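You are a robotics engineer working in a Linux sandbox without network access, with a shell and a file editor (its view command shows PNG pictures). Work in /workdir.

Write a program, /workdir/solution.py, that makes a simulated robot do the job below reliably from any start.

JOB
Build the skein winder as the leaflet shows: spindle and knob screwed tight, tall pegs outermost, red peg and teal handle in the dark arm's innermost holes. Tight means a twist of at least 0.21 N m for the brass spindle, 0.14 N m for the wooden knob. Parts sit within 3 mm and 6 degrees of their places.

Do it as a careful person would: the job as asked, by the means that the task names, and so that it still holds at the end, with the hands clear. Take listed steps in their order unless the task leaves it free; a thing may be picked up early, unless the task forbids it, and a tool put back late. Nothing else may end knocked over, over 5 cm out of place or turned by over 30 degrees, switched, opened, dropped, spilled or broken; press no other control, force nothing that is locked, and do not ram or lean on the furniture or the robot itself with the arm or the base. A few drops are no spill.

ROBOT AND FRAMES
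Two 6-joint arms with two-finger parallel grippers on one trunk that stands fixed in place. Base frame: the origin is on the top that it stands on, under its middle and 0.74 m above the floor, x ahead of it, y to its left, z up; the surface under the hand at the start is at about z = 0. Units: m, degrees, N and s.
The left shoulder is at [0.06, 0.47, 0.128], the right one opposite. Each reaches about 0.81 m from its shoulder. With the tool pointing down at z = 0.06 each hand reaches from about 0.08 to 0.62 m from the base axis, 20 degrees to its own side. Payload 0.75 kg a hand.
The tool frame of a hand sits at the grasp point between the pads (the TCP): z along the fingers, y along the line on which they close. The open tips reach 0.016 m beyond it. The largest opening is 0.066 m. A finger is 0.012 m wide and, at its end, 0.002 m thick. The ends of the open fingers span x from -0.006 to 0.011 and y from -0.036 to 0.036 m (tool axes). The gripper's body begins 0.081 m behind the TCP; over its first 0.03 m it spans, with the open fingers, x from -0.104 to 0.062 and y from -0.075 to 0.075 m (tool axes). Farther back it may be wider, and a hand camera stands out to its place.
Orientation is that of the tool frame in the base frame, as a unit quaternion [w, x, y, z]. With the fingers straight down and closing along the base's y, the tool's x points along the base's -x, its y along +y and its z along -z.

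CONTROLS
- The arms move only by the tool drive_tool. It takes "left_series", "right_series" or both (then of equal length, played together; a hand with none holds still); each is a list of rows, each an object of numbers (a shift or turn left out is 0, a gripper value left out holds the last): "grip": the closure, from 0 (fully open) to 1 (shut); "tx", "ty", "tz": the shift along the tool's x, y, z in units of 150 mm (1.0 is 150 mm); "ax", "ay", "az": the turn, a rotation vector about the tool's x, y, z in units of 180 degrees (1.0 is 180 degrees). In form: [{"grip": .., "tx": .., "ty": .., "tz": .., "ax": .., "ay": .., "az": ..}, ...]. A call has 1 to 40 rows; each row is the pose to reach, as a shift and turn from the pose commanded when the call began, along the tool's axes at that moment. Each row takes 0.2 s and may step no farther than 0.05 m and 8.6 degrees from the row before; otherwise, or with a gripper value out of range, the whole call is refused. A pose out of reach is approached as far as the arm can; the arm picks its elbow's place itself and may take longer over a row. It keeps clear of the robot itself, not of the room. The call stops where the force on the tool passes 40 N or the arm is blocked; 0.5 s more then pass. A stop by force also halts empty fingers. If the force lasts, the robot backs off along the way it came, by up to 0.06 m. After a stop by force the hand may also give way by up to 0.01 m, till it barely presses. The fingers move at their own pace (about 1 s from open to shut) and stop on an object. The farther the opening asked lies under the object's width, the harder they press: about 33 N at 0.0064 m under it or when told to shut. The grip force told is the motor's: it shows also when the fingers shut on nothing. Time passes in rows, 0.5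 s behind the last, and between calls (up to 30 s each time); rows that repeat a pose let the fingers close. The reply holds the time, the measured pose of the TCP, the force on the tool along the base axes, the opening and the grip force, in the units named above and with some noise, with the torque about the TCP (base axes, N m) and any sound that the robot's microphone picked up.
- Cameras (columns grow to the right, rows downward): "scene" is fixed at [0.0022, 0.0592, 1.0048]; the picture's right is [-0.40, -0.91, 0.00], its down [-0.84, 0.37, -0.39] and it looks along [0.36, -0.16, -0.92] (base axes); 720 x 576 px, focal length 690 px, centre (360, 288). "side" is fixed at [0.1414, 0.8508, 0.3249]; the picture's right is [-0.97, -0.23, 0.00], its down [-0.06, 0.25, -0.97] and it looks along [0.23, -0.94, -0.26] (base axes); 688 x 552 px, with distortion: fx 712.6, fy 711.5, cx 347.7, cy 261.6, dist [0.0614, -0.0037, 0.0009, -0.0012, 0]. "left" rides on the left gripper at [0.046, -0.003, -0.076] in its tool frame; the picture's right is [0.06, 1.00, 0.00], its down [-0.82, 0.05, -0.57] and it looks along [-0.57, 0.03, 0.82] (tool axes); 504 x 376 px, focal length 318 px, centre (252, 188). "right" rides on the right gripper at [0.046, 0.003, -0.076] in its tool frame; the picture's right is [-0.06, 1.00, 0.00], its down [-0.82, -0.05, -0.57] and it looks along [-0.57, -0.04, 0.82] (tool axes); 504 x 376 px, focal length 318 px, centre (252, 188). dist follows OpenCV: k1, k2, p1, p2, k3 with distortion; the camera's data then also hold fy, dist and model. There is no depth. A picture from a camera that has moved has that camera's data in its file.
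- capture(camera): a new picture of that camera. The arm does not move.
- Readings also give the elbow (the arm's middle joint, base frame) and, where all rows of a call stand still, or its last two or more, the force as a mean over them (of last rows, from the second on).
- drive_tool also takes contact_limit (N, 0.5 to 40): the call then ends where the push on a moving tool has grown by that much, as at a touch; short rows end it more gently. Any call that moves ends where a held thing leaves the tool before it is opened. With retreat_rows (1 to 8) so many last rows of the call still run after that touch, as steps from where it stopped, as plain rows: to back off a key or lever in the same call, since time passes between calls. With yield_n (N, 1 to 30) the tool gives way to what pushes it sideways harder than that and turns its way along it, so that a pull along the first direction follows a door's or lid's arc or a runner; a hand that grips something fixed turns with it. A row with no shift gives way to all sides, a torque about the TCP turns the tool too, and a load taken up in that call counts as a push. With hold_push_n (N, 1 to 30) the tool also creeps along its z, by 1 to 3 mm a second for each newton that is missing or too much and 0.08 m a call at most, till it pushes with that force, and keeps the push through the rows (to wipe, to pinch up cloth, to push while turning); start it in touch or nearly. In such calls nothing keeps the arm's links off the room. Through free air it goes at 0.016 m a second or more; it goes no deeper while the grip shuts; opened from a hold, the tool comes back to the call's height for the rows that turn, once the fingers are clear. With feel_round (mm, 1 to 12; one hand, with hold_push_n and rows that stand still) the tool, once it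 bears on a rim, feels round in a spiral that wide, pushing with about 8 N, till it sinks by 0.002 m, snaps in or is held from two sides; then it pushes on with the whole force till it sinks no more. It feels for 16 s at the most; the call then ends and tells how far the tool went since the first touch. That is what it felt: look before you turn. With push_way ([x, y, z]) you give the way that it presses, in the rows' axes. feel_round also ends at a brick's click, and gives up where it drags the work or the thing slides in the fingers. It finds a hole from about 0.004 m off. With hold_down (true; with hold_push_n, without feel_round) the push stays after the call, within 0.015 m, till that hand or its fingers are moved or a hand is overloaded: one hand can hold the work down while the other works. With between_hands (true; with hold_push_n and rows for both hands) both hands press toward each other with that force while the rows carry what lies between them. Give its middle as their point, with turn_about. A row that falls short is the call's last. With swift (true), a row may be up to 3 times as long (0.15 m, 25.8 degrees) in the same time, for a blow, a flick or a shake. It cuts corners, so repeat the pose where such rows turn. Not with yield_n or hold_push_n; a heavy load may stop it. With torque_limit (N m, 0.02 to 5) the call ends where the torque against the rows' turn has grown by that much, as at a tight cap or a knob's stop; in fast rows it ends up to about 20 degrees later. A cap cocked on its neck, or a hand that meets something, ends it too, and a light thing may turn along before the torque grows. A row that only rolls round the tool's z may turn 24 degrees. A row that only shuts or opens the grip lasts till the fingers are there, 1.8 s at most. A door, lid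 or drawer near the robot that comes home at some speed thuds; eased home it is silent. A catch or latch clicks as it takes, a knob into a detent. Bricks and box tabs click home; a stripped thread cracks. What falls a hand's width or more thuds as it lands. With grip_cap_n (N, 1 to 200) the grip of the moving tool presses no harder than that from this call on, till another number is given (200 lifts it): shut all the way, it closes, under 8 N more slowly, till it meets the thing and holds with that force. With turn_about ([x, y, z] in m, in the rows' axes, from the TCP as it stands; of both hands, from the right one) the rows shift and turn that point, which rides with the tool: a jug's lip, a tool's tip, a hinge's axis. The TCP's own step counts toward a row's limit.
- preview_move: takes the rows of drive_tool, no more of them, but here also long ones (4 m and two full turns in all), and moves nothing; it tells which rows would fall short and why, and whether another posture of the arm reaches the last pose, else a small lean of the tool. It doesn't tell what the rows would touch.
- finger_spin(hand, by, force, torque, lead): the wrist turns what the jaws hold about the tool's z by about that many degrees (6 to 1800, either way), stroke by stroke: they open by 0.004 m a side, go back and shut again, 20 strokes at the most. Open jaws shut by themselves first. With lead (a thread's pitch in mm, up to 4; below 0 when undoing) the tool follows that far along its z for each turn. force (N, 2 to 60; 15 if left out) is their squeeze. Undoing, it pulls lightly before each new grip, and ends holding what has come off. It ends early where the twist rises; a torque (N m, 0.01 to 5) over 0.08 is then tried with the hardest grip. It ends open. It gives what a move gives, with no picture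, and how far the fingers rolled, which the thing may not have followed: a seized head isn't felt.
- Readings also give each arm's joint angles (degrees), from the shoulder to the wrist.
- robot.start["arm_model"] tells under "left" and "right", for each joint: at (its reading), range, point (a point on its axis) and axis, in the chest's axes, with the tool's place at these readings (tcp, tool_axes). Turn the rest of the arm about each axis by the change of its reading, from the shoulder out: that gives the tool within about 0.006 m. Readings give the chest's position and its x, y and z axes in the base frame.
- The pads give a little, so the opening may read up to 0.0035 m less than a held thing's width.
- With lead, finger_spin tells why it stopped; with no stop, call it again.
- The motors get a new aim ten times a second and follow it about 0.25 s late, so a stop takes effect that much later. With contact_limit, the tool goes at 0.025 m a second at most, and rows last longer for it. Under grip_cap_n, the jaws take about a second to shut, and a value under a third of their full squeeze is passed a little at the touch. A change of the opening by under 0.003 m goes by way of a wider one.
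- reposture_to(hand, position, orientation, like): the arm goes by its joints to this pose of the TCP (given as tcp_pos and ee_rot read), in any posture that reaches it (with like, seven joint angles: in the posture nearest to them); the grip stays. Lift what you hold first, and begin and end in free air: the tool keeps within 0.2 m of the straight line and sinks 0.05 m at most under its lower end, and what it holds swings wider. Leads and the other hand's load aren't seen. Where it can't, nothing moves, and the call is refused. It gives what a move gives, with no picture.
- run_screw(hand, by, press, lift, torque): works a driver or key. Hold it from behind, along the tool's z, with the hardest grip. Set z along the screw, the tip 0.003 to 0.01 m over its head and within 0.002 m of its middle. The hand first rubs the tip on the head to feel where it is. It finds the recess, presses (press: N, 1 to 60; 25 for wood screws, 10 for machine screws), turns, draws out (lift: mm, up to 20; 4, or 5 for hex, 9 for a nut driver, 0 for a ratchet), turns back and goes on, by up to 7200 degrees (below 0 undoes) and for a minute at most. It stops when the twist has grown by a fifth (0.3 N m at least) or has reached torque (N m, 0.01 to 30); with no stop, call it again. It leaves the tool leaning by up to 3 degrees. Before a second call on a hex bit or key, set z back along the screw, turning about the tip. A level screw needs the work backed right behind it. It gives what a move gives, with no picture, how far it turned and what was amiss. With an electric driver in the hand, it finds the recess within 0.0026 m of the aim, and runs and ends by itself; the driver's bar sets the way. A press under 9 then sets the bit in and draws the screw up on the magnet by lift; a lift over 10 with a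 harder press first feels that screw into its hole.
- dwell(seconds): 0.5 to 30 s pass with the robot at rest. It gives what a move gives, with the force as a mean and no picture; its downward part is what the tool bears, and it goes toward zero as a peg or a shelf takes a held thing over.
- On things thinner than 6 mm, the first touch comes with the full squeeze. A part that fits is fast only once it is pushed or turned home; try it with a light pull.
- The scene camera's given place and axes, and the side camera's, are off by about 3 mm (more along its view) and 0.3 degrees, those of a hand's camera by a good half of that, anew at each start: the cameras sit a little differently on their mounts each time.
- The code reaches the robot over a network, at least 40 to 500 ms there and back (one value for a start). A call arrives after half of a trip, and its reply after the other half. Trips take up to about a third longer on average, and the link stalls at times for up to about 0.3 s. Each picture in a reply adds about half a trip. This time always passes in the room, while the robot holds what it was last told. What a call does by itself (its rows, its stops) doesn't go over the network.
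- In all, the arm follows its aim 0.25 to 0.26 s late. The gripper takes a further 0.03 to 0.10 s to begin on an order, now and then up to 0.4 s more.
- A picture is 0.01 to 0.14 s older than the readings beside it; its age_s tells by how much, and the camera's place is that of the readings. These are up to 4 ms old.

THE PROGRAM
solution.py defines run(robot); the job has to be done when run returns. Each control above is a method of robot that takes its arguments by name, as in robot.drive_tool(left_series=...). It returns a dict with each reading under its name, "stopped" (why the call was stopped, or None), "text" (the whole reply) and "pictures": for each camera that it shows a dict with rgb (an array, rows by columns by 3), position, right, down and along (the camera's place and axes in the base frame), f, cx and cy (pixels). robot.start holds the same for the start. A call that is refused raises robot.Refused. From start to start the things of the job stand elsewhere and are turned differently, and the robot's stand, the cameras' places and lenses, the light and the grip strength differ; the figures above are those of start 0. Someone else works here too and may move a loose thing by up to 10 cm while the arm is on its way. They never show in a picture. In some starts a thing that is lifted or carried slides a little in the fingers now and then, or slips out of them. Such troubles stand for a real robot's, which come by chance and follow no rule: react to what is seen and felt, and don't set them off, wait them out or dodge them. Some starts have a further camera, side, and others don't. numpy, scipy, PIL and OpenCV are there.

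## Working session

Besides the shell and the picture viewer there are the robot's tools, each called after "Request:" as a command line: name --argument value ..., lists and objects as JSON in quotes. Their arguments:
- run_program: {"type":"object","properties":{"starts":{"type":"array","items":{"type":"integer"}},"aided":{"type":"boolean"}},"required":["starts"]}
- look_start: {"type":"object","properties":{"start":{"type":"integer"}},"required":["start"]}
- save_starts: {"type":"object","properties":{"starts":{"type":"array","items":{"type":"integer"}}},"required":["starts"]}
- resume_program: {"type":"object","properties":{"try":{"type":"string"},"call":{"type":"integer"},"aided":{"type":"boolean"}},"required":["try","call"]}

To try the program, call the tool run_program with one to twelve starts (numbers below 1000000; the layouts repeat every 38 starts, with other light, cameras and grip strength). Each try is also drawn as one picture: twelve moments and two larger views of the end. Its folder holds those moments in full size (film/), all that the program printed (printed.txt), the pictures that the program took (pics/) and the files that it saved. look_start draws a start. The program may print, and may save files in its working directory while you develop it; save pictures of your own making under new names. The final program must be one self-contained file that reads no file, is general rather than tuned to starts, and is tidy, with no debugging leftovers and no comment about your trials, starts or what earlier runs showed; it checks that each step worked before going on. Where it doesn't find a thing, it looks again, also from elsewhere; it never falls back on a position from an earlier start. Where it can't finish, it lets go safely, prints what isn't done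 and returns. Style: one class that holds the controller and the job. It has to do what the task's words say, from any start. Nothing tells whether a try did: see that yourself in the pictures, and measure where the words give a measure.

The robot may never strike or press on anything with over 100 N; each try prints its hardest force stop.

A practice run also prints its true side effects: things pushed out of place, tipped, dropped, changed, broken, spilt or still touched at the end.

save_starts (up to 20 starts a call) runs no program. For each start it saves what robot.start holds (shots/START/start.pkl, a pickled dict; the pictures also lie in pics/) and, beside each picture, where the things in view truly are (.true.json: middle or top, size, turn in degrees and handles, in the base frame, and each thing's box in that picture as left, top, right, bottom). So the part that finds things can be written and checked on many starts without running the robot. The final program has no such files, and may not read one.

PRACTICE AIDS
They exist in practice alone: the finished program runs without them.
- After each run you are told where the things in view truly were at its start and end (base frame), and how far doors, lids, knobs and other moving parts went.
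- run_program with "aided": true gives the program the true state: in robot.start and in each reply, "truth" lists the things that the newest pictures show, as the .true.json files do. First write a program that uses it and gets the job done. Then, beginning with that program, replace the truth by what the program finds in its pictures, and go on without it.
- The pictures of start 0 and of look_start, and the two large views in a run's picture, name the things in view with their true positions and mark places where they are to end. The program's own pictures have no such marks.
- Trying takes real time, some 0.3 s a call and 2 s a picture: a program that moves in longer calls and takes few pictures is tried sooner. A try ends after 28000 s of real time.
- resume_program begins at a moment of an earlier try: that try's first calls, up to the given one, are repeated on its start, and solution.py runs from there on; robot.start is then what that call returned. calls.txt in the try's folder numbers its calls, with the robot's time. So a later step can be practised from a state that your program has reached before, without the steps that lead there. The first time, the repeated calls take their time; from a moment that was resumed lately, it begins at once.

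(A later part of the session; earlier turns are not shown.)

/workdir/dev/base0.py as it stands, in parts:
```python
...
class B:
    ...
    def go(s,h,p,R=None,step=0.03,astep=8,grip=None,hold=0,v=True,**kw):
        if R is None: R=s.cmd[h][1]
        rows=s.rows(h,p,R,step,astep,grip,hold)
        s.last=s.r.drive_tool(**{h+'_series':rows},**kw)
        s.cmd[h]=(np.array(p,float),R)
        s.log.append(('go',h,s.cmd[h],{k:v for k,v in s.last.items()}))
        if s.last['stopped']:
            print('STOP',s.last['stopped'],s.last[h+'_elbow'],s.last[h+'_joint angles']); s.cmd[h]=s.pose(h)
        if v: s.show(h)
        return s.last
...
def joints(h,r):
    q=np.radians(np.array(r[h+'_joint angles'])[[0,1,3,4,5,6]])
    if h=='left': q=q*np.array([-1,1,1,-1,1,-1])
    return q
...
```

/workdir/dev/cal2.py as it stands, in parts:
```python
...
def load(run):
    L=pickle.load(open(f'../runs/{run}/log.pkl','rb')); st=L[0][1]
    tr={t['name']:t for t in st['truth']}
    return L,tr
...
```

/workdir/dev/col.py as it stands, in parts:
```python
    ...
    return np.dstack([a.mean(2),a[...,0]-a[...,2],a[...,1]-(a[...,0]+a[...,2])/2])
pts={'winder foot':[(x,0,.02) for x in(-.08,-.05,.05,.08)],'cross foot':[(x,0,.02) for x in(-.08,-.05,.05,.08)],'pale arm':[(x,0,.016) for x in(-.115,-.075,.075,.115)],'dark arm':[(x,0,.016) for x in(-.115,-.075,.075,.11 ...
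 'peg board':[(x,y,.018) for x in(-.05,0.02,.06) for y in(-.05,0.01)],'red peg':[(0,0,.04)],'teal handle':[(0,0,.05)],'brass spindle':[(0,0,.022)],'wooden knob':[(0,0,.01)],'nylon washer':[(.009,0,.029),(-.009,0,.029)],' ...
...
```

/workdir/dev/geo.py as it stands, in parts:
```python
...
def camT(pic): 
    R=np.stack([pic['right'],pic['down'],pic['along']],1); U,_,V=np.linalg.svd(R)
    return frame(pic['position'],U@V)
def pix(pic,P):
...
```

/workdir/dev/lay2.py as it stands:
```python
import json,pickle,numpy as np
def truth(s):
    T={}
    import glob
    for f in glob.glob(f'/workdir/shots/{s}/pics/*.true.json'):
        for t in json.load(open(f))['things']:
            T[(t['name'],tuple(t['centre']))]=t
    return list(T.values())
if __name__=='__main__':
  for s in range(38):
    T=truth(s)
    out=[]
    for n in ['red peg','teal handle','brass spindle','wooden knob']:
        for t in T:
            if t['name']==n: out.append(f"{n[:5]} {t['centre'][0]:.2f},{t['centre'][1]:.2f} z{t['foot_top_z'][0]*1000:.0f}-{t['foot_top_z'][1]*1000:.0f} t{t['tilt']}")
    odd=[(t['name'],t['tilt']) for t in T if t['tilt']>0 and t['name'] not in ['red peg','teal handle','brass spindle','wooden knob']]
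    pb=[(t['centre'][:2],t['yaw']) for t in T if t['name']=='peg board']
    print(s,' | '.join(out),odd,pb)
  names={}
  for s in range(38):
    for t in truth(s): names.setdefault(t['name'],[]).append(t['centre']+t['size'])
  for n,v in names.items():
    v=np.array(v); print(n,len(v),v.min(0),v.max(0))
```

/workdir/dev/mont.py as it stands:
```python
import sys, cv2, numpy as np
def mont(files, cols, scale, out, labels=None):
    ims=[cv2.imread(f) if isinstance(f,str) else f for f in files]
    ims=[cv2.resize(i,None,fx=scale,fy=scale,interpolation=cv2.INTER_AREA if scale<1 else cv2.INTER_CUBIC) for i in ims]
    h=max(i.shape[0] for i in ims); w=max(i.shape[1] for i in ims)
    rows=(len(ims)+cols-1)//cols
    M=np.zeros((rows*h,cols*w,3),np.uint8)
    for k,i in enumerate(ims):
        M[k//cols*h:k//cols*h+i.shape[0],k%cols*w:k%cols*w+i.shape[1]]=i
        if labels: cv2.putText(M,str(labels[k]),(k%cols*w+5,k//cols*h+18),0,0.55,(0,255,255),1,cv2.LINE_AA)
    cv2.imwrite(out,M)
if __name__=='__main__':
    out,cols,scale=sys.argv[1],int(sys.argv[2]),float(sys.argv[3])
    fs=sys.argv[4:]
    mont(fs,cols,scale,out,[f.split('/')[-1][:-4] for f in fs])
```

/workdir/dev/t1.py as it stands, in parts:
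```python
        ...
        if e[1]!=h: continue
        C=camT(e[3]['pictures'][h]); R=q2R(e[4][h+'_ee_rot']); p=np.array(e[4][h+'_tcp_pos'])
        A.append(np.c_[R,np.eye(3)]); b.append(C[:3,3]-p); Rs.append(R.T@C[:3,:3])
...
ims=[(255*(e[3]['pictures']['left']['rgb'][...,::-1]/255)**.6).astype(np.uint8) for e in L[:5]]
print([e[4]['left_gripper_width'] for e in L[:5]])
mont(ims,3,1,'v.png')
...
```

View /workdir/dev/v.png

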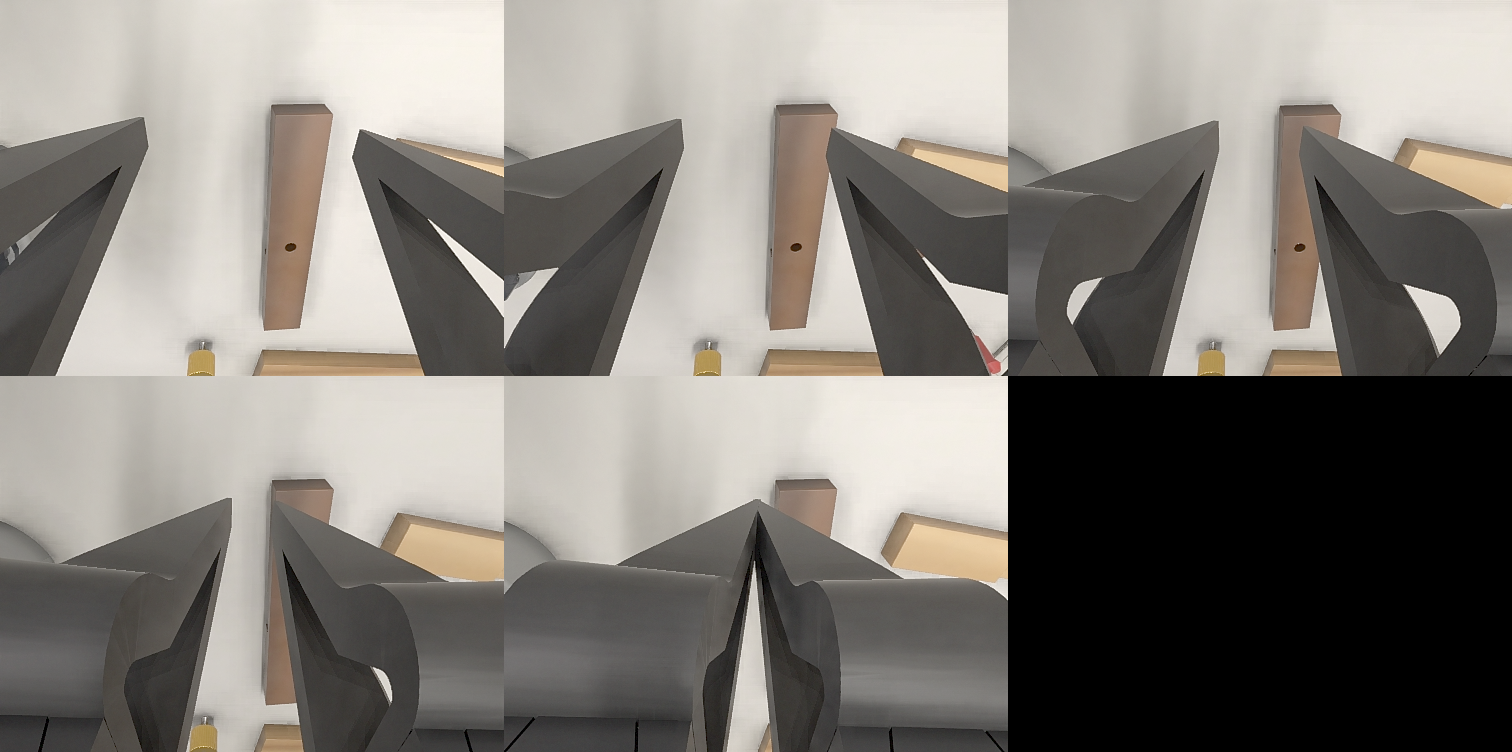

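```bash
mkdir -p /workdir/src; cd /workdir/src; cat > a_head.py <<'E'
"""Builds the skein winder with two arms.

One Kalman filter holds the poses of all parts and the errors of arms and cameras.  It is fed by
fitting the parts' outlines to pictures, and every move is planned and corrected from it.
"""
import itertools
from types import SimpleNamespace

import cv2
import numpy as np
from scipy.spatial import ConvexHull
from scipy.spatial.transform import Rotation

MM = 0.001
DEG = np.pi / 180
HANDS = ("left", "right")


# ---------------------------------------------------------------- poses

def frame(position=(0, 0, 0), rotation=np.eye(3)):
    pose = np.eye(4)
    pose[:3, :3], pose[:3, 3] = rotation, position
    return pose


def shift(x=0.0, y=0.0, z=0.0):
    return frame((x, y, z))


def screw(twist):
    """The pose of a shift and a rotation vector."""
    return frame(twist[:3], cv2.Rodrigues(np.array(twist[3:], float))[0])


def twist_of(pose):
    return np.r_[pose[:3, 3], Rotation.from_matrix(pose[:3, :3]).as_rotvec()]


def turn(axis, angle):
    i, j = {"x": (1, 2), "y": (2, 0), "z": (0, 1)}[axis]
    pose = np.eye(4)
    pose[i, i] = pose[j, j] = np.cos(angle)
    pose[j, i], pose[i, j] = np.sin(angle), -np.sin(angle)
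    return pose


def inv(pose):
    return frame(-pose[:3, :3].T @ pose[:3, 3], pose[:3, :3].T)


def apply(pose, points):
    return np.asarray(points) @ pose[:3, :3].T + pose[:3, 3]


def adjoint(pose):
    x, y, z = pose[:3, 3]
    out = np.zeros((6, 6))
    out[:3, :3] = out[3:, 3:] = pose[:3, :3]
    out[:3, 3:] = np.array([[0, -z, y], [z, 0, -x], [-y, x, 0]]) @ pose[:3, :3]
    return out


def blend(start, end, share):
    return start @ screw(twist_of(inv(start) @ end) * share)


def heading(vector):
    return np.arctan2(vector[1], vector[0])


def wrap(angle, period=2 * np.pi):
    return (angle + period / 2) % period - period / 2


def spread(mm, degrees):
    """Standard deviations of a pose: along its axes and about them."""
    return np.r_[np.broadcast_to(mm, 3) * MM, np.broadcast_to(degrees, 3) * DEG]


def pointing(position, yaw, lean=0.0):
    """A tool that points down, leaning toward the direction yaw and closing across it."""
    return frame(position) @ turn("z", yaw) @ turn("y", np.pi - lean)


# ---------------------------------------------------------------- the robot

SHOULDER = {"left": np.array([0.06, 0.47, 0.128]), "right": np.array([0.06, -0.47, 0.128])}
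JOINT_SIGN = {"left": np.array([-1, 1, 1, -1, 1, -1]), "right": np.ones(6)}
LENS = {"left": np.array([46.45, -2.8, -76.15]) * MM, "right": np.array([46.45, 2.8, -76.15]) * MM}
UPPER_ARM, FOREARM, WRIST = np.array([0.06, 0.0, 0.3]), 0.3, 0.2
JOINT_LOW = np.array([-150, -95, 12, -150, 14, -165]) * DEG
JOINT_HIGH = np.array([150, 66, 168, 150, 122, 165]) * DEG
DEAD_BAND = np.array([0.4, 1.6, 0.7, 0.5, 0.5, 0.5]) * DEG
FULL_OPENING, FINGER_TIP = 0.066, 0.016


def arm_frames(joints):
    """The frames of the six joints and of the tool, from the shoulder."""
    steps = (turn("z", joints[0]), turn("y", joints[1]), frame(UPPER_ARM) @ turn("y", joints[2] - np.pi / 2),
             shift(FOREARM) @ turn("x", joints[3]), turn("y", joints[4]), turn("x", joints[5]),
             shift(WRIST) @ turn("y", np.pi / 2))
    return list(itertools.accumulate(steps, np.matmul))


def joint_twists(frames):
    return np.stack([adjoint(pose)[:, axis] for pose, axis in zip(frames, (5, 4, 4, 3, 4, 3))], 1)


def arm_joints(tool):
    """The joint angles for a tool pose given from the shoulder; the arm stretches toward a far one."""
    wrist = tool[:3, 3] - WRIST * tool[:3, 2]
    upper, crook = np.linalg.norm(UPPER_ARM), np.arctan2(UPPER_ARM[0], UPPER_ARM[2])
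    span = np.clip(np.linalg.norm(wrist), 0.02, upper + FOREARM - 1e-6)
    rise = np.arccos((upper ** 2 + span ** 2 - FOREARM ** 2) / (2 * upper * span))
    bend = np.arccos((upper ** 2 + FOREARM ** 2 - span ** 2) / (2 * upper * FOREARM))
    waist, elbow = heading(wrist), np.pi - bend + crook
    shoulder = np.arctan2(np.hypot(*wrist[:2]), wrist[2]) - rise - crook
    rest = inv(turn("z", waist) @ turn("y", shoulder + elbow - np.pi / 2)) @ tool @ turn("y", -np.pi / 2)
    return np.array([waist, shoulder, elbow, np.arctan2(rest[1, 0], -rest[2, 0]),
                     np.arccos(np.clip(rest[0, 0], -1, 1)), np.arctan2(rest[0, 1], rest[0, 2])])


def corners(*ranges):
    return np.array(list(itertools.product(*ranges)), float) * MM


def solid(points):
    hull = ConvexHull(points)
    return SimpleNamespace(points=points[hull.vertices], planes=np.unique(hull.equations.round(6), axis=0))


FINGER = (np.vstack([corners((-6, 11), (0, 3), (16,)), corners((-26, 26), (0, 27), (-45,))]),
          corners((-28, 28), (0, 45), (-45, -72)))
PALM = [solid(corners(*box)) for box in (((-30, 40), (-78, 78), (-72, -102)), ((-104, 0), (-28, 28), (-81, -140)),
                                         ((-45, 62), (-40, 40), (-81, -230)))]
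FINGERS = {side: [solid(piece * [1, side, 1]) for piece in FINGER] for side in (-1, 1)}


# ---------------------------------------------------------------- the parts

def grid(low, high, step):
    axes = [np.linspace(a, b, int(np.ceil((b - a) / step)) + 1) for a, b in zip(low, high)]
    return np.stack(np.meshgrid(*axes), -1).reshape(-1, len(axes))


def bar(colour, length, width, height, notch=0.0, notch_up=True, holes=()):
    """A bar along x with its underside at z = 0, with a halving notch; holes are (x, y, radius)."""
    end, side, top, cut, mid = length / 2 * MM, width / 2 * MM, height * MM, notch / 2 * MM, height / 2 * MM
    lap = (0, mid) if notch_up else (mid, top)
    if not notch:
        outline, lap = [(-end, 0), (end, 0), (end, top), (-end, top)], (0, top)
        boxes = [((-end, -side, 0), (end, side, top))]
    else:
        outline = [(-end, 0), (end, 0), (end, top), (cut, top), (cut, mid), (-cut, mid), (-cut, top), (-end, top)]
        outline = [(x, z if notch_up else top - z) for x, z in outline]
        boxes = [((-end, -side, 0), (-cut, side, top)), ((cut, -side, 0), (end, side, top)),
                 ((-cut, -side, lap[0]), (cut, side, lap[1]))]
    return SimpleNamespace(
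        colour=colour, profile=None, outline=outline, boxes=boxes, end=end, side=side, top=top,
        rings=[(x * MM, y * MM, top if x or y else lap[1], r * MM) for x, y, r in holes],
        core=grid((-0.9 * end, -0.6 * side, 0.8 * top), (0.9 * end, 0.6 * side, 0.8 * top), 0.025),
        cloud=np.vstack([grid((low[0], low[1], high[2]), high, 0.01) for low, high in boxes]))


def turned(colour, profile, core, bore=0.0):
    """A part turned about z; the profile is (z, radius), and the colour shows between the heights core."""
    profile = np.array([(0, 0)] + profile + [(profile[-1][0], 0)], float) * MM
    top, side = profile.max(0)
    angles = np.arange(8) * np.pi / 4
    heights = np.r_[profile[1:-1, 0], np.arange(0, top, 0.012)]
    radii = np.r_[profile[1:-1, 1], np.interp(np.arange(0, top, 0.012), *profile[1:-1].T)]
    inner = (bore * MM + side) / 2 if bore else 0.4 * side
    return SimpleNamespace(
        colour=colour, profile=profile, outline=[], boxes=[], end=side, side=side, top=top,
        rings=[(0, 0, top, bore * MM)] if bore else [],
        core=np.array([(inner * np.cos(a), inner * np.sin(a), z) for z in np.linspace(*core, 3) * MM for a in angles]),
        cloud=np.array([(r * np.cos(a), r * np.sin(a), z) for z, r in zip(heights, radii) for a in angles]))


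ARM_HOLES = [(x, 0, 4.15) for x in (0, -55, 55, -95, 95, -135, 135)]
BOARD_HOLES = [(52, 55, 4.15), (52, -55, 4.15), (-20, 45, 4.15)]
SHAPES = {
    "foot": bar("pale", 220, 36, 20, 37, True, [(0, 0, 7)]),
    "cross foot": bar("dark", 220, 36, 20, 37, False, [(0, 0, 4.5)]),
    "pale arm": bar("pale", 300, 30, 16, 30.8, True, ARM_HOLES),
    "dark arm": bar("dark", 300, 30, 16, 30.8, False, ARM_HOLES),
    "board": bar("board", 275, 160, 18, holes=BOARD_HOLES),
    "spindle": turned("brass", [(0, 3.8), (14, 3.8), (14, 13.8), (38, 13.8), (38, 4), (60, 4), (60, 3), (69, 3)],
                      (20, 32)),
    "knob": turned("dark", [(0, 15), (12, 15), (18, 9), (20, 4)], (4, 13)),
    "red peg": turned("red", [(0, 3.8), (11, 3.8), (11, 6.5), (36, 6.5), (42, 9), (48, 5)], (17, 42)),
    "handle": turned("teal", [(0, 3.9), (11, 3.9), (11, 7.6), (25, 7.8), (42, 11.8), (58, 12), (67, 6)], (22, 58)),
}
WASHERS = {"first washer": (-101, 35, 26), "second washer": (-101, -35, 26)}
TALL_PEGS = {f"tall peg {k + 1}": (x, y, 7) for k, (x, y) in enumerate([(52, 0), (112, 55), (112, 0), (112, -55)])}
SHAPES.update(dict.fromkeys(WASHERS, turned("white", [(0, 14), (3, 14)], (2, 3), bore=4.4)))
SHAPES.update(dict.fromkeys(TALL_PEGS, turned("tan", [(0, 3.9), (11, 3.9), (11, 7), (83, 7), (93, 9), (99, 5)],
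                                              (25, 90))))
BARS = ("foot", "cross foot", "pale arm", "dark arm")
SMALL_PARTS = ("spindle", "red peg", "handle", "knob")

# Ranges of hue (degrees), saturation and log brightness, with the table as the neutral.
COLOURS = {
    "pale": ((0, 15), (0.22, 0.9), (-0.6, 0.6)), "dark": ((-22, 2), (0.17, 0.8), (-1.8, -0.35)),
    "board": ((-4, 10), (0.3, 0.9), (-1.3, -0.25)), "tan": ((1, 18), (0.25, 0.9), (-1.1, 0.4)),
    "brass": ((9, 30), (0.7, 3.0), (-1.6, 0.6)), "red": ((-42, -18), (0.55, 3.0), (-1.9, 0.3)),
    "teal": ((125, 178), (0.4, 3.0), (-2.0, 0.3)), "white": ((-200, 200), (-1, 0.16), (-0.45, 0.8)),
    "wood": ((-22, 16), (0.2, 0.95), (-1.8, 0.6)), "robot": ((-200, 200), (-1, 0.17), (-5, -0.75)),
}


def outline_points(shape, eye, step):
    """Points on the edges and contours that a shape may show to an eye, and their directions."""
    points, tangents = [], []

    def line(a, b):
        a, way = np.array(a), np.subtract(b, a)
        count = max(2, int(np.linalg.norm(way) / step))
        points.append(a + np.outer((np.arange(count) + 0.5) / count, way))
        tangents.append(np.tile(way / np.linalg.norm(way), (count, 1)))

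    angles = np.arange(48) * np.pi / 24
    out = np.stack([np.cos(angles), np.sin(angles), 0 * angles], 1)
    around = np.cross([0, 0, 1], out)
    for (x0, z0), (x1, z1) in zip(shape.outline, shape.outline[1:] + shape.outline[:1]):
        line((x0, -shape.side, z0), (x0, shape.side, z0))
        for y in (-shape.side, shape.side):
            line((x0, y, z0), (x1, y, z1))
    for x, y, z, radius in shape.rings:
        if eye[2] > z:
            points.append(out * radius + [x, y, z])
            tangents.append(around)
    if shape.profile is not None:
        ways = np.diff(shape.profile, axis=0)
        ways /= np.linalg.norm(ways, axis=1)[:, None]
        for k, (z, radius) in enumerate(shape.profile[1:-1], 1):
            ring = out * radius + [0, 0, z]
            facing = [((eye - ring) * out).sum(1) * rise > (eye[2] - z) * flare for rise, flare in ways[k - 1:k + 1]]
            bend = ways[k - 1, 0] * ways[k, 1] - ways[k - 1, 1] * ways[k, 0]
            shows = (facing[0] != facing[1]) & (bend < 0) | facing[0] & facing[1] & (bend < -0.95)
            points.append(ring[shows])
            tangents.append(around[shows])
            rise, flare = ways[k]
            graze = (radius + flare / max(rise, 1e-6) * (eye[2] - z)) / (np.hypot(*eye[:2]) + 1e-9)
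            if rise > 0.05 and abs(graze) < 1:
                for angle in heading(eye) + np.arccos(graze) * np.array([-1, 1]):
                    line(*[(r * np.cos(angle), r * np.sin(angle), h) for h, r in shape.profile[k:k + 2]])
    return np.vstack(points), np.vstack(tangents)


def hidden_by(shape, eye, points, skin=0.00015):
    """Which of the points the shape hides from the eye; all are given in the shape's frame."""
    rays = np.where(np.abs(points - eye) < 1e-9, 1e-9, points - eye)
    hidden = np.zeros(len(points), bool)
    for low, high in shape.boxes:
        a, b = (np.array(low) + skin - eye) / rays, (np.array(high) - skin - eye) / rays
        enter, leave = np.minimum(a, b).max(1), np.maximum(a, b).min(1)
        hidden |= (enter < leave) & (enter < 1) & (leave > 0)
    for (z0, r0), (z1, r1) in itertools.pairwise([] if shape.profile is None else shape.profile):
        if z1 > z0:
            a, b = (z0 + skin - eye[2]) / rays[:, 2], (z1 - skin - eye[2]) / rays[:, 2]
            enter, leave = np.maximum(np.minimum(a, b), 0), np.minimum(np.maximum(a, b), 1)
            flare = (r1 - r0) / (z1 - z0)
            radius, growth = r0 - skin + flare * (eye[2] - z0), flare * rays[:, 2]
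            square = (rays[:, :2] ** 2).sum(1) - growth ** 2
            linear = rays[:, :2] @ eye[:2] - radius * growth
            for t in (enter, leave, np.clip(-linear / (square + 1e-15), enter, leave)):
                hidden |= (enter < leave) & (square * t * t + 2 * linear * t + eye[:2] @ eye[:2] < radius ** 2)
    return hidden


# ---------------------------------------------------------------- pictures

def camera_pose(picture):
    left, _, right = np.linalg.svd(np.stack([picture["right"], picture["down"], picture["along"]], 1))
    return frame(picture["position"], left @ right)


def tones(rgb):
    """Log brightness and two colour contrasts."""
    red, green, blue = np.moveaxis(np.log(rgb.astype(np.float32) + 6), -1, 0)
    return np.stack([(red + green + blue) / 3, red - blue, green - (red + blue) / 2], -1)


def colour_match(tone, colour):
    values = np.degrees(np.arctan2(tone[..., 2], tone[..., 1])), np.hypot(tone[..., 1], tone[..., 2]), tone[..., 0]
    match = 1.0
    for value, (low, high), soft in zip(values, COLOURS[colour], (6, 0.12, 0.25)):
        match = match * np.clip(np.minimum(value - low, high - value) / soft + 0.5, 0, 1)
    return match.astype(np.float32)


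def sample(image, pixels, outside=0.0):
    flat = pixels.reshape(-1, pixels.shape[-2], 2).astype(np.float32)
    values = cv2.remap(image, flat, None, cv2.INTER_LINEAR, borderValue=(outside,) * 4)
    return values.reshape(pixels.shape[:-1] + image.shape[2:])


def project(view, points):
    return points[..., :2] / np.maximum(points[..., 2:], 1e-3) * view.focal + view.centre


def pixel_motion(view, pose, points):
    """How the pixels of a body's points move with a small twist of the body."""
    seen = apply(pose, points)
    by_point = np.zeros((len(points), 2, 3))
    by_point[:, 0, 0] = by_point[:, 1, 1] = 1
    by_point[:, :, 2] = -seen[:, :2] / seen[:, 2:]
    by_shift = by_point @ pose[:3, :3] * (view.focal / seen[:, 2])[:, None, None]
    return np.concatenate([by_shift, np.cross(points[:, None], by_shift)], 2)


def contrast(rgb):
    red, green, blue = np.moveaxis(np.log(rgb + 18), -1, 0)
    return np.stack([(red + green + blue) / 3, (red - blue) * 1.2, (red + blue - 2 * green) * 0.8], -1)


def find_edges(view, pixels, normals, reach):
    """The distance to the likeliest edge along each normal, and how clear that edge is."""
    steps = np.arange(-reach - 1.5, reach + 1.51, 0.5)
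    across = pixels[:, None] + normals[:, None] * steps[:, None]
    along = normals[:, None, ::-1] * [-1, 1]
    colours = sum(sample(view.rgb, np.clip(across + along * k, 0, view.size - 1)) for k in (-1, 0, 1)) / 3
    strength, slope = (np.linalg.norm(c[:, 4:] - c[:, :-4], axis=2) for c in (contrast(colours), colours))
    steps = steps[2:-2]
    peak = np.zeros_like(strength)
    peak[:, 1:-1] = strength[:, 1:-1] * (strength[:, 1:-1] >= np.maximum(strength[:, 2:], strength[:, :-2]))
    best = (np.minimum(peak, 0.35) * np.exp(-0.5 * (steps / (0.6 * reach)) ** 2)).argmax(1)
    rows = np.arange(len(best))
    near = np.clip(best[:, None] + np.arange(-3, 4), 0, len(steps) - 1)
    weight = slope[rows[:, None], near]
    weight = np.maximum(weight - 0.5 * weight.max(1)[:, None], 0) + 1e-9
    return (weight * steps[near]).sum(1) / weight.sum(1), np.clip((peak[rows, best] - 0.04) / 0.12, 0, 1)


class Setback(Exception):
    """A step did not work out."""


E
cat > b_est.py <<'E'
class WinderBuilder:
    """The controller and the job."""

    def __init__(self, robot):
        self.robot = robot
        self.random = np.random.default_rng(0)
        self.reply = robot.start
        self.nodes, self.covariance = {}, np.zeros((0, 0))
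        self.arms, self.neutral = {}, {}
        self.add("scene", None, camera_pose(robot.start["pictures"]["scene"]), spread((3, 3, 7), 0.35))
        for hand in HANDS:
            arm = self.arms[hand] = SimpleNamespace(holds=None, way=np.zeros(6))
            self.read(hand)
            arm.aim = arm.reading
            camera = camera_pose(robot.start["pictures"][hand])
            arm.mount = frame(LENS[hand], arm.reading[:3, :3].T @ camera[:3, :3])
            arm.bias = frame(apply(arm.reading, LENS[hand]) - camera[:3, 3])
            self.add(hand + " base", None, frame(SHOULDER[hand]), spread(3, 0.5))
            self.add(hand + " joints", None, np.zeros(6), np.array([1.5, 1, 1.2, 4, 2, 3.5]) * DEG)
            self.add(hand + " tool", hand, np.eye(4), DRIFT)
            self.add(hand + " camera", hand + " tool", arm.mount, spread(2.5, 0.3))
        self.start_job()

    # ------------------------------------------------------------ the filter

    def add(self, name, parent, local, sigma):
        """Enters a frame into the filter, placed in its parent's frame."""
        size = len(self.covariance)
        if name not in self.nodes:
            self.nodes[name] = SimpleNamespace(rows=slice(size, size + 6), slack=None, lost=False)
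            self.covariance = np.pad(self.covariance, (0, 6))
        node = self.nodes[name]
        node.parent, node.local = parent, local
        self.covariance[node.rows] = self.covariance[:, node.rows] = 0
        self.covariance[node.rows, node.rows] = np.diag(np.square(sigma))

    def locate(self, name):
        """The pose of a frame, and how it moves with the filter's errors."""
        if name is None:
            return np.eye(4), np.zeros((6, len(self.covariance)))
        if name in HANDS:
            arm, offsets = self.arms[name], self.nodes[name + " joints"]
            base, motion = self.locate(name + " base")
            frames = arm_frames(arm.joints + offsets.local)
            motion[:, offsets.rows] = adjoint(base) @ joint_twists(frames)
            return base @ frames[-1] @ inv(frame(SHOULDER[name]) @ arm_frames(arm.joints)[-1]) @ arm.reading, motion
        node = self.nodes[name]
        pose, motion = self.locate(node.parent)
        pose = pose @ node.local
        motion[:, node.rows] = adjoint(pose)
        return pose, motion

    def pose(self, name):
        return self.locate(name)[0]

    def relative(self, viewer, name):
        (origin, origin_motion), (pose, motion) = self.locate(viewer), self.locate(name)
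        return inv(origin) @ pose, adjoint(inv(pose)) @ (motion - origin_motion)

    def remap(self, rows, mapping):
        self.covariance[rows] = mapping @ self.covariance
        self.covariance[:, rows] = self.covariance @ mapping.T
        self.covariance[rows, rows] = (self.covariance[rows, rows] + self.covariance[rows, rows].T) / 2

    def attach(self, name, parent):
        """From now on the frame moves with this parent."""
        node = self.nodes[name]
        node.local, motion = self.relative(parent, name)
        node.parent = parent
        across = motion @ self.covariance
        across[:, node.rows] = across @ motion.T
        self.covariance[node.rows], self.covariance[:, node.rows] = across, across.T

    def loosen(self, name, about, sigma, keep=1.0):
        """Adds doubt along the axes of the frame about, and forgets what is known along those not kept."""
        rows = self.nodes[name].rows
        change = adjoint(inv(self.pose(name)) @ about)
        kept = change * np.asarray(keep) @ np.linalg.inv(change)
        self.covariance[rows] = kept @ self.covariance[rows]
        self.covariance[:, rows] = self.covariance[:, rows] @ kept.T
        self.covariance[rows, rows] += change * np.square(sigma) @ change.T

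    def put(self, name, pose):
        node = self.nodes[name]
        node.local = inv(self.pose(node.parent)) @ pose

    def fuse(self, viewer, name, fit):
        """Updates the filter with a fitted pose of a frame as the viewer sees it."""
        before = {key: node.local for key, node in self.nodes.items()}
        error = np.zeros(len(self.covariance))
        for _ in range(3):
            pose, motion = self.relative(viewer, name)
            cross = self.covariance @ motion.T
            gain = cross @ np.linalg.inv(np.eye(6) + fit.weight @ motion @ cross)
            error = gain @ (fit.pull - fit.weight @ (twist_of(inv(fit.pose) @ pose) - motion @ error))
            for key, node in self.nodes.items():
                step = error[node.rows]
                node.local = before[key] + step if key.endswith("joints") else before[key] @ screw(step)
        self.covariance -= gain @ fit.weight @ cross.T
        self.covariance = (self.covariance + self.covariance.T) / 2

    def surprise(self, viewer, name, fit):
        """The squared Mahalanobis distance of a fit from what the filter expects."""
        pose, motion = self.relative(viewer, name)
        doubt = motion @ self.covariance @ motion.T
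        pull = fit.pull - fit.weight @ twist_of(inv(fit.pose) @ pose)
        scaled = np.linalg.solve(np.eye(6) + fit.weight @ doubt, pull)
        return scaled @ np.linalg.solve(fit.weight + np.eye(6), pull)

    def parts(self):
        return [name for name in self.nodes if name in SHAPES and not self.nodes[name].lost]

    # ------------------------------------------------------------ seeing

    def view_of(self, camera, picture):
        rgb = picture["rgb"].astype(np.float32)
        view = SimpleNamespace(
            camera=camera if camera == "scene" else camera + " camera", rgb=rgb, focal=picture["f"], maps={},
            centre=np.array([picture["cx"], picture["cy"]]) - 0.5, size=np.array(rgb.shape[1::-1]))
        tone = tones(cv2.GaussianBlur(rgb, (0, 0), 0.7))
        coarse = tone[::4, ::4].reshape(-1, 3)
        plain = coarse[(np.abs(coarse[:, 1:] - self.neutral.get(camera, np.zeros(3))[1:]).max(1) < 0.25)
                       & (coarse[:, 0] > np.percentile(coarse[:, 0], 97) - 0.5)]
        if camera not in self.neutral or len(plain) > 0.15 * len(coarse):
            self.neutral[camera] = np.median(plain if len(plain) else coarse, 0)
        view.tone = tone - self.neutral[camera].astype(np.float32)
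        view.blind = cv2.morphologyEx((colour_match(view.tone, "robot") > 0.4).astype(np.uint8), cv2.MORPH_OPEN,
                                      np.ones((7, 7)))
        if camera in HANDS:
            arm = self.arms[camera]
            arm.reading = arm.bias @ camera_pose(picture) @ inv(arm.mount)
            fingers = np.zeros_like(view.blind)
            for side in FINGERS:
                for piece in FINGERS[side]:
                    points = apply(inv(self.nodes[view.camera].local), piece.points + [0, side * arm.opening / 2, 0])
                    pixels = project(view, np.maximum(points, [-1, -1, 0.008]))
                    cv2.fillConvexPoly(fingers, cv2.convexHull(pixels.astype(np.int32)), 1)
            fingers = cv2.dilate(fingers, np.ones((21, 21)))
            view.blind |= fingers & (colour_match(view.tone - np.float32([0.3, 0, 0]), "robot") > 0.4)
        view.blind = cv2.dilate(view.blind, np.ones((5, 5))).astype(np.float32)
        return view

    def edge_map(self, view, blur):
        """The picture's structure tensor at one scale."""
        if blur not in view.maps:
            smooth = cv2.GaussianBlur(contrast(view.rgb), (0, 0), blur)
            dx, dy = (cv2.Sobel(smooth, -1, *order) * (blur / 3) for order in ((1, 0), (0, 1)))
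            tensor = np.dstack([(dx * dx).sum(2), 2 * (dx * dy).sum(2), (dy * dy).sum(2)])
            view.maps[blur] = tensor * (cv2.GaussianBlur(view.blind, (0, 0), blur / 2) < 0.1)[..., None]
        return view.maps[blur]

    def colour_map(self, view, colour, blur):
        if (colour, blur) not in view.maps:
            match = self.colour_map(view, colour, 0) if blur else colour_match(view.tone, colour)
            view.maps[colour, blur] = cv2.GaussianBlur(match, (0, 0), blur) if blur else match
        return view.maps[colour, blur]

    def in_sight(self, view, name, pose, others):
        """The outline and core points of a part that the picture should show, or None if they are too few."""
        shape, eye = SHAPES[name], inv(pose)[:3, 3]
        edge, tangents = outline_points(shape, eye, max(np.linalg.norm(eye) * 4 / view.focal, MM))
        points = np.vstack([edge, shape.core])
        seen = apply(pose, points)
        pixels = project(view, seen)
        on_edge = np.arange(len(points)) < len(edge)
        front = ~on_edge
        front[on_edge] = ~hidden_by(shape, eye, edge)
        shown = front & (seen[:, 2] > 0.03) & (np.minimum(pixels, view.size - 1 - pixels).min(1) > 3)
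        shown &= sample(view.blind, np.clip(pixels, -9, 9999)) < 0.01
        for other, place in others.items():
            if other != name and shown.any():
                rays = seen[shown] / np.linalg.norm(seen[shown], axis=1)[:, None]
                size = SHAPES[other].end + SHAPES[other].side + SHAPES[other].top
                if np.linalg.norm(np.cross(rays, place[:3, 3]), axis=1).min() < size:
                    shown[shown] = ~hidden_by(SHAPES[other], inv(place)[:3, 3], apply(inv(place), seen[shown]))
        chosen = np.flatnonzero(shown & on_edge)
        chosen = chosen[np.unique(np.floor(pixels[chosen] / 2) @ [1, 1000], return_index=True)[1]]
        if len(chosen) < 10:
            return None
        ways = project(view, apply(pose, edge[chosen] + 1e-4 * tangents[chosen])) - pixels[chosen]
        normals = ways[:, ::-1] * [-1, 1] / (np.linalg.norm(ways, axis=1)[:, None] + 1e-12)
        return SimpleNamespace(points=edge[chosen], pixels=pixels[chosen], normals=normals,
                               core=points[shown & ~on_edge], share=shown[on_edge].sum() / front[on_edge].sum())

    def search(self, view, name, pose, doubt, sight):
        """Coarse to fine search, within the doubt, for the pose at which edges and colour match best."""
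        thin = slice(None, None, len(sight.points) // 120 + 1)
        points, normals = np.vstack([sight.points[thin], sight.core]), sight.normals[thin]
        values, vectors = np.linalg.eigh(doubt)
        root = vectors * np.sqrt(np.maximum(values, 0))
        motion = pixel_motion(view, pose, points).reshape(-1, 6) @ root
        values, vectors = np.linalg.eigh(motion.T @ motion / len(points))
        root, reach = root @ vectors, np.sqrt(np.maximum(values, 1e-9))
        facing = np.c_[normals[:, 0] ** 2, normals[:, 0] * normals[:, 1], normals[:, 1] ** 2].astype(np.float32)
        best, width = np.zeros((1, 6)), np.full(6, 1.3)
        for blur in (8, 4, 2, 1):
            if reach.max() < blur * 1.2 or blur > max(np.ptp(sight.pixels, axis=0).min() / 5, 2):
                continue
            tried = np.vstack([best, best[self.random.integers(len(best), size=900)]
                               + self.random.normal(size=(900, 6)) * width])
            twists = tried @ root.T
            moved = points @ Rotation.from_rotvec(twists[:, 3:]).as_matrix().transpose(0, 2, 1) + twists[:, None, :3]
            pixels = np.clip(project(view, apply(pose, moved)), -9, 9999)
            edges = (sample(self.edge_map(view, blur), pixels[:, :len(normals)]) * facing).sum(2)
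            score = np.minimum(np.sqrt(np.maximum(edges, 0)) / 0.3, 1).mean(1) - 0.004 * (tried ** 2).sum(1)
            if len(sight.core):
                colours = sample(self.colour_map(view, SHAPES[name].colour, blur), pixels[:, len(normals):], 0.3)
                score += 0.5 * colours.mean(1)
            best, width = tried[np.argsort(-score)[:25]], np.minimum(0.8 * blur / reach, 0.6)
        return pose @ screw(root @ best[0])

    def fit(self, view, name, expected, doubt, others):
        """Fits a part's outline to a picture, starting from a pose expected with this covariance."""
        sight = self.in_sight(view, name, expected, others)
        if sight is None:
            return None
        pose = self.search(view, name, expected, doubt, sight)
        for reach in (4, 3, 2):
            sight = self.in_sight(view, name, pose, others)
            if sight is None:
                return None
            offsets, clear = find_edges(view, sight.pixels, sight.normals, reach)
            motion = np.einsum("ni,nij->nj", sight.normals, pixel_motion(view, pose, sight.points))
            away, step = twist_of(inv(expected) @ pose), np.zeros(6)
            for softness in (reach / 2, reach / 4, reach / 5, reach / 5):
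                trust = clear / (1 + ((offsets - motion @ step) / softness) ** 2) / (0.25 + len(offsets) / 250)
                weight, pull = motion.T * trust @ motion, motion.T * trust @ offsets
                step = np.linalg.solve(np.eye(6) + doubt @ weight, doubt @ pull - away)
            pose = pose @ screw(step)
        middle = sight.points.mean(0)
        ray = np.r_[middle - inv(pose)[:3, 3], 0, 0, 0] * 0.1 * MM / np.linalg.norm(sight.points.std(0))
        change = adjoint(frame(middle))
        floor = change * spread(0.08 + 0.3 * np.linalg.norm(pose[:3, 3]), 0.12) ** 2 @ change.T + np.outer(ray, ray)
        damp = np.linalg.inv(np.eye(6) + weight @ floor)
        edges = (clear * np.exp(-0.5 * ((offsets - motion @ step) / 0.6) ** 2)).mean()
        colours = self.colour_map(view, SHAPES[name].colour, 0)
        colour = sample(colours, project(view, apply(pose, sight.core))).mean() if len(sight.core) else 0.4
        return SimpleNamespace(pose=pose, weight=damp @ weight, pull=damp @ (pull - weight @ step), edges=edges,
                               colour=colour, count=len(offsets), share=sight.share,
                               score=edges * min(1, 0.3 + colour))

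    def others_in(self, view):
        camera = inv(self.pose(view.camera))
        return {name: camera @ self.pose(name) for name in self.parts()}

    def track(self, view, name, boldness=1.0):
        """Updates a part from a picture: True if it is seen, False if it is missing, None if out of sight."""
        about, sigma = self.play_of(name)
        expected, motion = self.relative(view.camera, name)
        change = adjoint(inv(self.pose(name)) @ about) * sigma * boldness
        fit = self.fit(view, name, expected, motion @ self.covariance @ motion.T + change @ change.T,
                       self.others_in(view))
        self.noted(view, name, fit)
        if fit is None or fit.share < 0.15 and fit.count < 60:
            return None
        if fit.score < GOOD_FIT:
            return False if fit.share > 0.4 else None
        if self.surprise(view.camera, name, fit) > 16:
            self.loosen(name, about, sigma * boldness * 2)
        self.fuse(view.camera, name, fit)
        return True

    def noted(self, view, name, fit):
        pass

    def play_of(self, name):
        """The frame in which a part can get out of place unnoticed, and by how much."""
        node, pose = self.nodes[name], self.pose(name)
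        if node.parent is None:
            return frame(pose[:3, 3]), spread((2, 2, 0), (0, 0, 1.5))
        if node.parent.endswith("tool"):
            return self.pose(node.parent), spread((1.5, 0, 2), (0.3, 2, 0.3))
        return pose, spread((0.3, 0.3, 0.5), 0.5) if node.slack is None else node.slack

    def take_in(self, view):
        """Updates all parts that a picture shows, the largest first; tells which of them were seen."""
        others = self.others_in(view)
        sights = {name: self.in_sight(view, name, pose, others) for name, pose in others.items()}
        names = sorted((name for name in sights if sights[name]), key=lambda name: -len(sights[name].points))
        seen = {name: self.track(view, name) for name in names}
        if any(seen.values()):
            seen.update({name: self.track(view, name) for name in names if seen[name] is False})
        return seen

    def look(self, camera):
        view = self.view_of(camera, self.robot.capture(camera=camera)["pictures"][camera])
        view.seen = self.take_in(view)
        return view

    def read(self, hand):
        arm, (w, x, y, z) = self.arms[hand], self.reply[hand + "_ee_rot"]
        arm.reading = frame(self.reply[hand + "_tcp_pos"], Rotation.from_quat([x, y, z, w]).as_matrix())
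        arm.joints = np.delete(self.reply[hand + "_joint angles"], 2) * DEG * JOINT_SIGN[hand]
        arm.opening = self.reply[hand + "_gripper_width"]

    def drift(self, hand, distance):
        """The arm's unexplained error changes as the arm moves."""
        node, kept = self.nodes[hand + " tool"], np.exp(-distance / 0.2)
        node.local = screw(twist_of(node.local) * kept)
        self.loosen(hand + " tool", self.pose(hand + " tool"), DRIFT * np.sqrt(1 - kept ** 2), kept)

E
python3 - <<'E'
import re
s=open('/workdir/src/a_head.py').read()
s=s.replace('FULL_OPENING, FINGER_TIP = 0.066, 0.016\n','FULL_OPENING, FINGER_TIP = 0.066, 0.016\nDRIFT = spread(0.35, 0.15)\nGOOD_FIT = 0.3\n')
open('/workdir/src/a_head.py','w').write(s)
s=open('/workdir/src/b_est.py').read()
a=s.index('    def remap('); b=s.index('    def attach(')
open('/workdir/src/b_est.py','w').write(s[:a]+s[b:])
E
cat > /workdir/dev/mk.py <<'E'
import glob
s=''.join(open(f).read() for f in sorted(glob.glob('/workdir/src/*.py')))
open('/workdir/dev/sol.py','w').write(s)
E
cat > /workdir/dev/dbg.py <<'E'
import sys; sys.path.insert(0,'/workdir/dev')
from sol import *
import sol, pickle, json, time
np.set_printoptions(precision=2,suppress=True,linewidth=200)
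NAME={'winder foot':'foot','peg board':'board','brass spindle':'spindle','wooden knob':'knob','teal handle':'handle'}
def tpose(t):
    n=NAME.get(t['name'],t['name']); c=t['centre']
    if n=='board': return frame([c[0],c[1],0])@turn('z',(t['yaw']+90)*DEG)
    return frame([c[0],c[1],c[2]-t['size'][2]/2])@turn('z',t['yaw']*DEG)
def draw(b,view,sc=1.5,names=None,gam=.7):
    im=(255*(view.rgb[...,::-1]/255)**gam).astype(np.uint8); im[view.blind>0,0]=140
    im=cv2.resize(im,None,fx=sc,fy=sc,interpolation=cv2.INTER_CUBIC)
    O=b.others_in(view); seen=getattr(view,'seen',{})
    for n,p in O.items():
        if names and n not in names: continue
        s=b.in_sight(view,n,p,O)
        if s is None: continue
        col={True:(0,200,0),False:(0,0,255),None:(255,0,255)}[seen.get(n)]
        for u in s.pixels: cv2.circle(im,tuple(np.round(((u+.5)*sc-.5)*16).astype(int).tolist()),9,col,-1,cv2.LINE_AA,4)
    return im
E
cd /workdir/dev; python3 mk.py; cat > t2.py <<'E'
from dbg import *
from lay2 import truth
from mont import mont
run=sys.argv[1]; st=int(run.split('start')[1])
class R: start=pickle.load(open(f'../shots/{st}/start.pkl','rb'))
class T(WinderBuilder):
    def start_job(s): s.fits={}
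    def noted(s,view,name,fit): s.fits[name]=(fit,None if fit is None else s.surprise(view.camera,name,fit))
b=T(R); rng=np.random.default_rng(1)
tr={NAME.get(t['name'],t['name']):t for t in truth(st)}
for n in BARS+('board',)+SMALL_PARTS:
    sg=spread((3,3,.05),(.02,.02,1 if SHAPES[n].profile is None else .01)); b.add(n,None,tpose(tr[n])@screw(sg*rng.normal(size=6)),sg)
for n,p in {**WASHERS,**TALL_PEGS}.items(): b.add(n,'board',frame(np.array(p)*MM),spread((1,1,.5),.5))
L=[e for e in pickle.load(open(f'../runs/{run}/log.pkl','rb')) if e[0]=='cap' and e[1] in HANDS]
ims=[]
for k,e in enumerate(L):
    h=e[1]; b.reply=e[4]; b.read(h); b.drift(h,.2); t0=time.time()
    v=b.view_of(h,e[3]['pictures'][h]); b.fits={}; p0=b.pose(h+' tool'); v.seen=b.take_in(v); d=twist_of(inv(p0)@b.pose(h+' tool'))
    if k%18<7: print(k,h[0],f'{time.time()-t0:.1f}s',(d[:3]/MM).round(1),(d[3:]/DEG).round(1),' '.join(f"{n[:2]+n[-1]}:{f.edges:.2f}/{f.colour:.1f}/{s:.0f}" for n,(f,s) in b.fits.items() if f))
    ims.append(draw(b,v,1))
for h in HANDS: print(b.nodes[h+' joints'].local/DEG, (b.nodes[h+' camera'].local-b.arms[h].mount)[:3,3]/MM, np.sqrt(np.diag(b.covariance)[b.nodes[h+' camera'].rows][:3])/MM)
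print({n:((b.pose(n)-tpose(tr[n]))[:3,3]/MM).round(1).tolist() for n in BARS+('board',)+SMALL_PARTS})
print({n:(b.nodes[n].local[:3,3]/MM).round(1).tolist() for n in {**WASHERS,**TALL_PEGS}})
mont([ims[i] for i in (0,3,8,18,21,26)],3,1,'v.png')
E
python3 t2.py 006_start0
```

```text
0 l 0.8s [ 8.4 -0.9  0.8] [1.8 4.7 6.8] dam:0.96/1.0/5 pam:0.96/1.0/1 fot:0.80/0.8/2 crt:0.81/1.0/5 knb:0.95/0.4/3
1 l 0.4s [-1.9 -1.4 -1.3] [ 0.1 -0.   0.5] fot:0.87/1.0/2 bod:0.87/0.8/11 knb:0.84/1.0/4 reg:0.86/1.0/1 crt:0.93/1.0/2 ta2:0.78/0.4/0
2 l 0.4s [-0.2 -0.6  1.4] [-0.3 -0.1  0.2] fot:0.89/1.0/1 pam:0.97/1.0/2 reg:0.82/1.0/4 dam:0.95/1.0/1 bod:0.96/0.4/1 knb:0.97/0.4/6
3 l 0.2s [-0.3  0.1  0.4] [ 0.  -0.  -0.1] fot:0.81/0.9/5 pam:0.97/1.0/1
4 l 0.3s [-0.1  0.2 -0.2] [-0.   0.   0.1] pam:0.91/0.9/2 dam:0.94/1.0/1 fot:0.80/1.0/5
5 l 0.7s [ 0.2  0.2 -0.8] [ 0.1  0.  -0. ] fot:0.87/1.0/2 bod:0.88/0.9/1 crt:0.93/1.0/3 spe:0.69/1.0/9 knb:0.88/1.0/4 fir:0.80/1.0/1 ser:0.73/1.0/1 ta1:0.88/1.0/1 reg:0.90/1.0/1 ta2:0.66/1.0/0 ta3:0.77/1.0/1 hae:0.85/1.0/3 pam:1.00/1.0/0 ta4:0.90/1.0/2
6 l 0.3s [ 0.1 -0.   0.2] [ 0.  -0.   0.1] pam:0.98/1.0/2 fot:0.88/1.0/4 dam:0.90/1.0/3 reg:0.83/1.0/2 bod:0.99/0.4/1
18 r 0.4s [ 3.7  1.1 -5.4] [-2.9  2.8  0. ] fot:0.87/1.0/5 crt:0.96/1.0/4 pam:0.91/0.8/2 knb:0.88/1.0/9 bod:0.90/0.4/6
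19 r 0.4s [0.8 0.1 1.3] [-0.   0.2 -0.2] fot:0.75/0.9/3 pam:0.91/0.7/1 dam:0.72/1.0/2 crt:0.59/1.0/11 knb:0.70/1.0/7
20 r 0.4s [0.7 0.5 0.3] [-0.1  0.1 -0. ] pam:0.88/0.9/1 crt:0.84/0.9/3 dam:0.84/0.9/2 fot:0.84/1.0/2
21 r 0.3s [ 1.6  0.4 -0.1] [-0. -0. -0.] fot:0.83/1.0/2 pam:0.91/0.9/1 dam:0.84/1.0/1 knb:0.91/1.0/5
22 r 0.4s [ 0.1 -0.1 -0. ] [-0.  -0.   0.1] pam:0.89/0.9/1 crt:0.89/0.9/1 dam:0.83/1.0/2 fot:0.89/1.0/2
23 r 0.4s [ 0.3  0.3 -0.5] [-0.  -0.1  0.1] crt:0.87/1.0/1 fot:0.90/1.0/5 pam:0.98/1.0/1
24 r 0.2s [ 0.  -0.3 -0.3] [ 0.1 -0.1 -0. ] fot:0.86/1.0/1 pam:0.92/0.9/1 knb:0.96/1.0/1
[-1.59  0.11 -0.22  4.78  1.31  4.41] [ 1.5  -0.25  0.9 ] [0.34 0.5  0.67]
[-1.24 -0.28 -0.66  3.11  1.58 -1.94] [-1.14  1.6   0.99] [0.32 0.36 0.47]
{'foot': [-1.8, 0.1, -0.1], 'cross foot': [-2.4, 0.2, -0.0], 'pale arm': [-0.3, 1.0, -0.0], 'dark arm': [-0.6, 1.2, 0.0], 'board': [-3.3, -0.8, -0.0], 'spindle': [-2.6, -1.0, 0.0], 'red peg': [-1.5, -0.9, 0.0], 'handle': [-2.8, -0.7, -0.0], 'knob': [-1.6, 0.1, 0.1]}
{'first washer': [-100.9, 35.0, 26.1], 'second washer': [-100.8, -35.2, 26.1], 'tall peg 1': [52.6, 0.1, 7.1], 'tall peg 2': [112.7, 55.1, 7.0], 'tall peg 3': [112.5, 0.1, 7.2], 'tall peg 4': [112.6, -55.2, 7.1]}
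```

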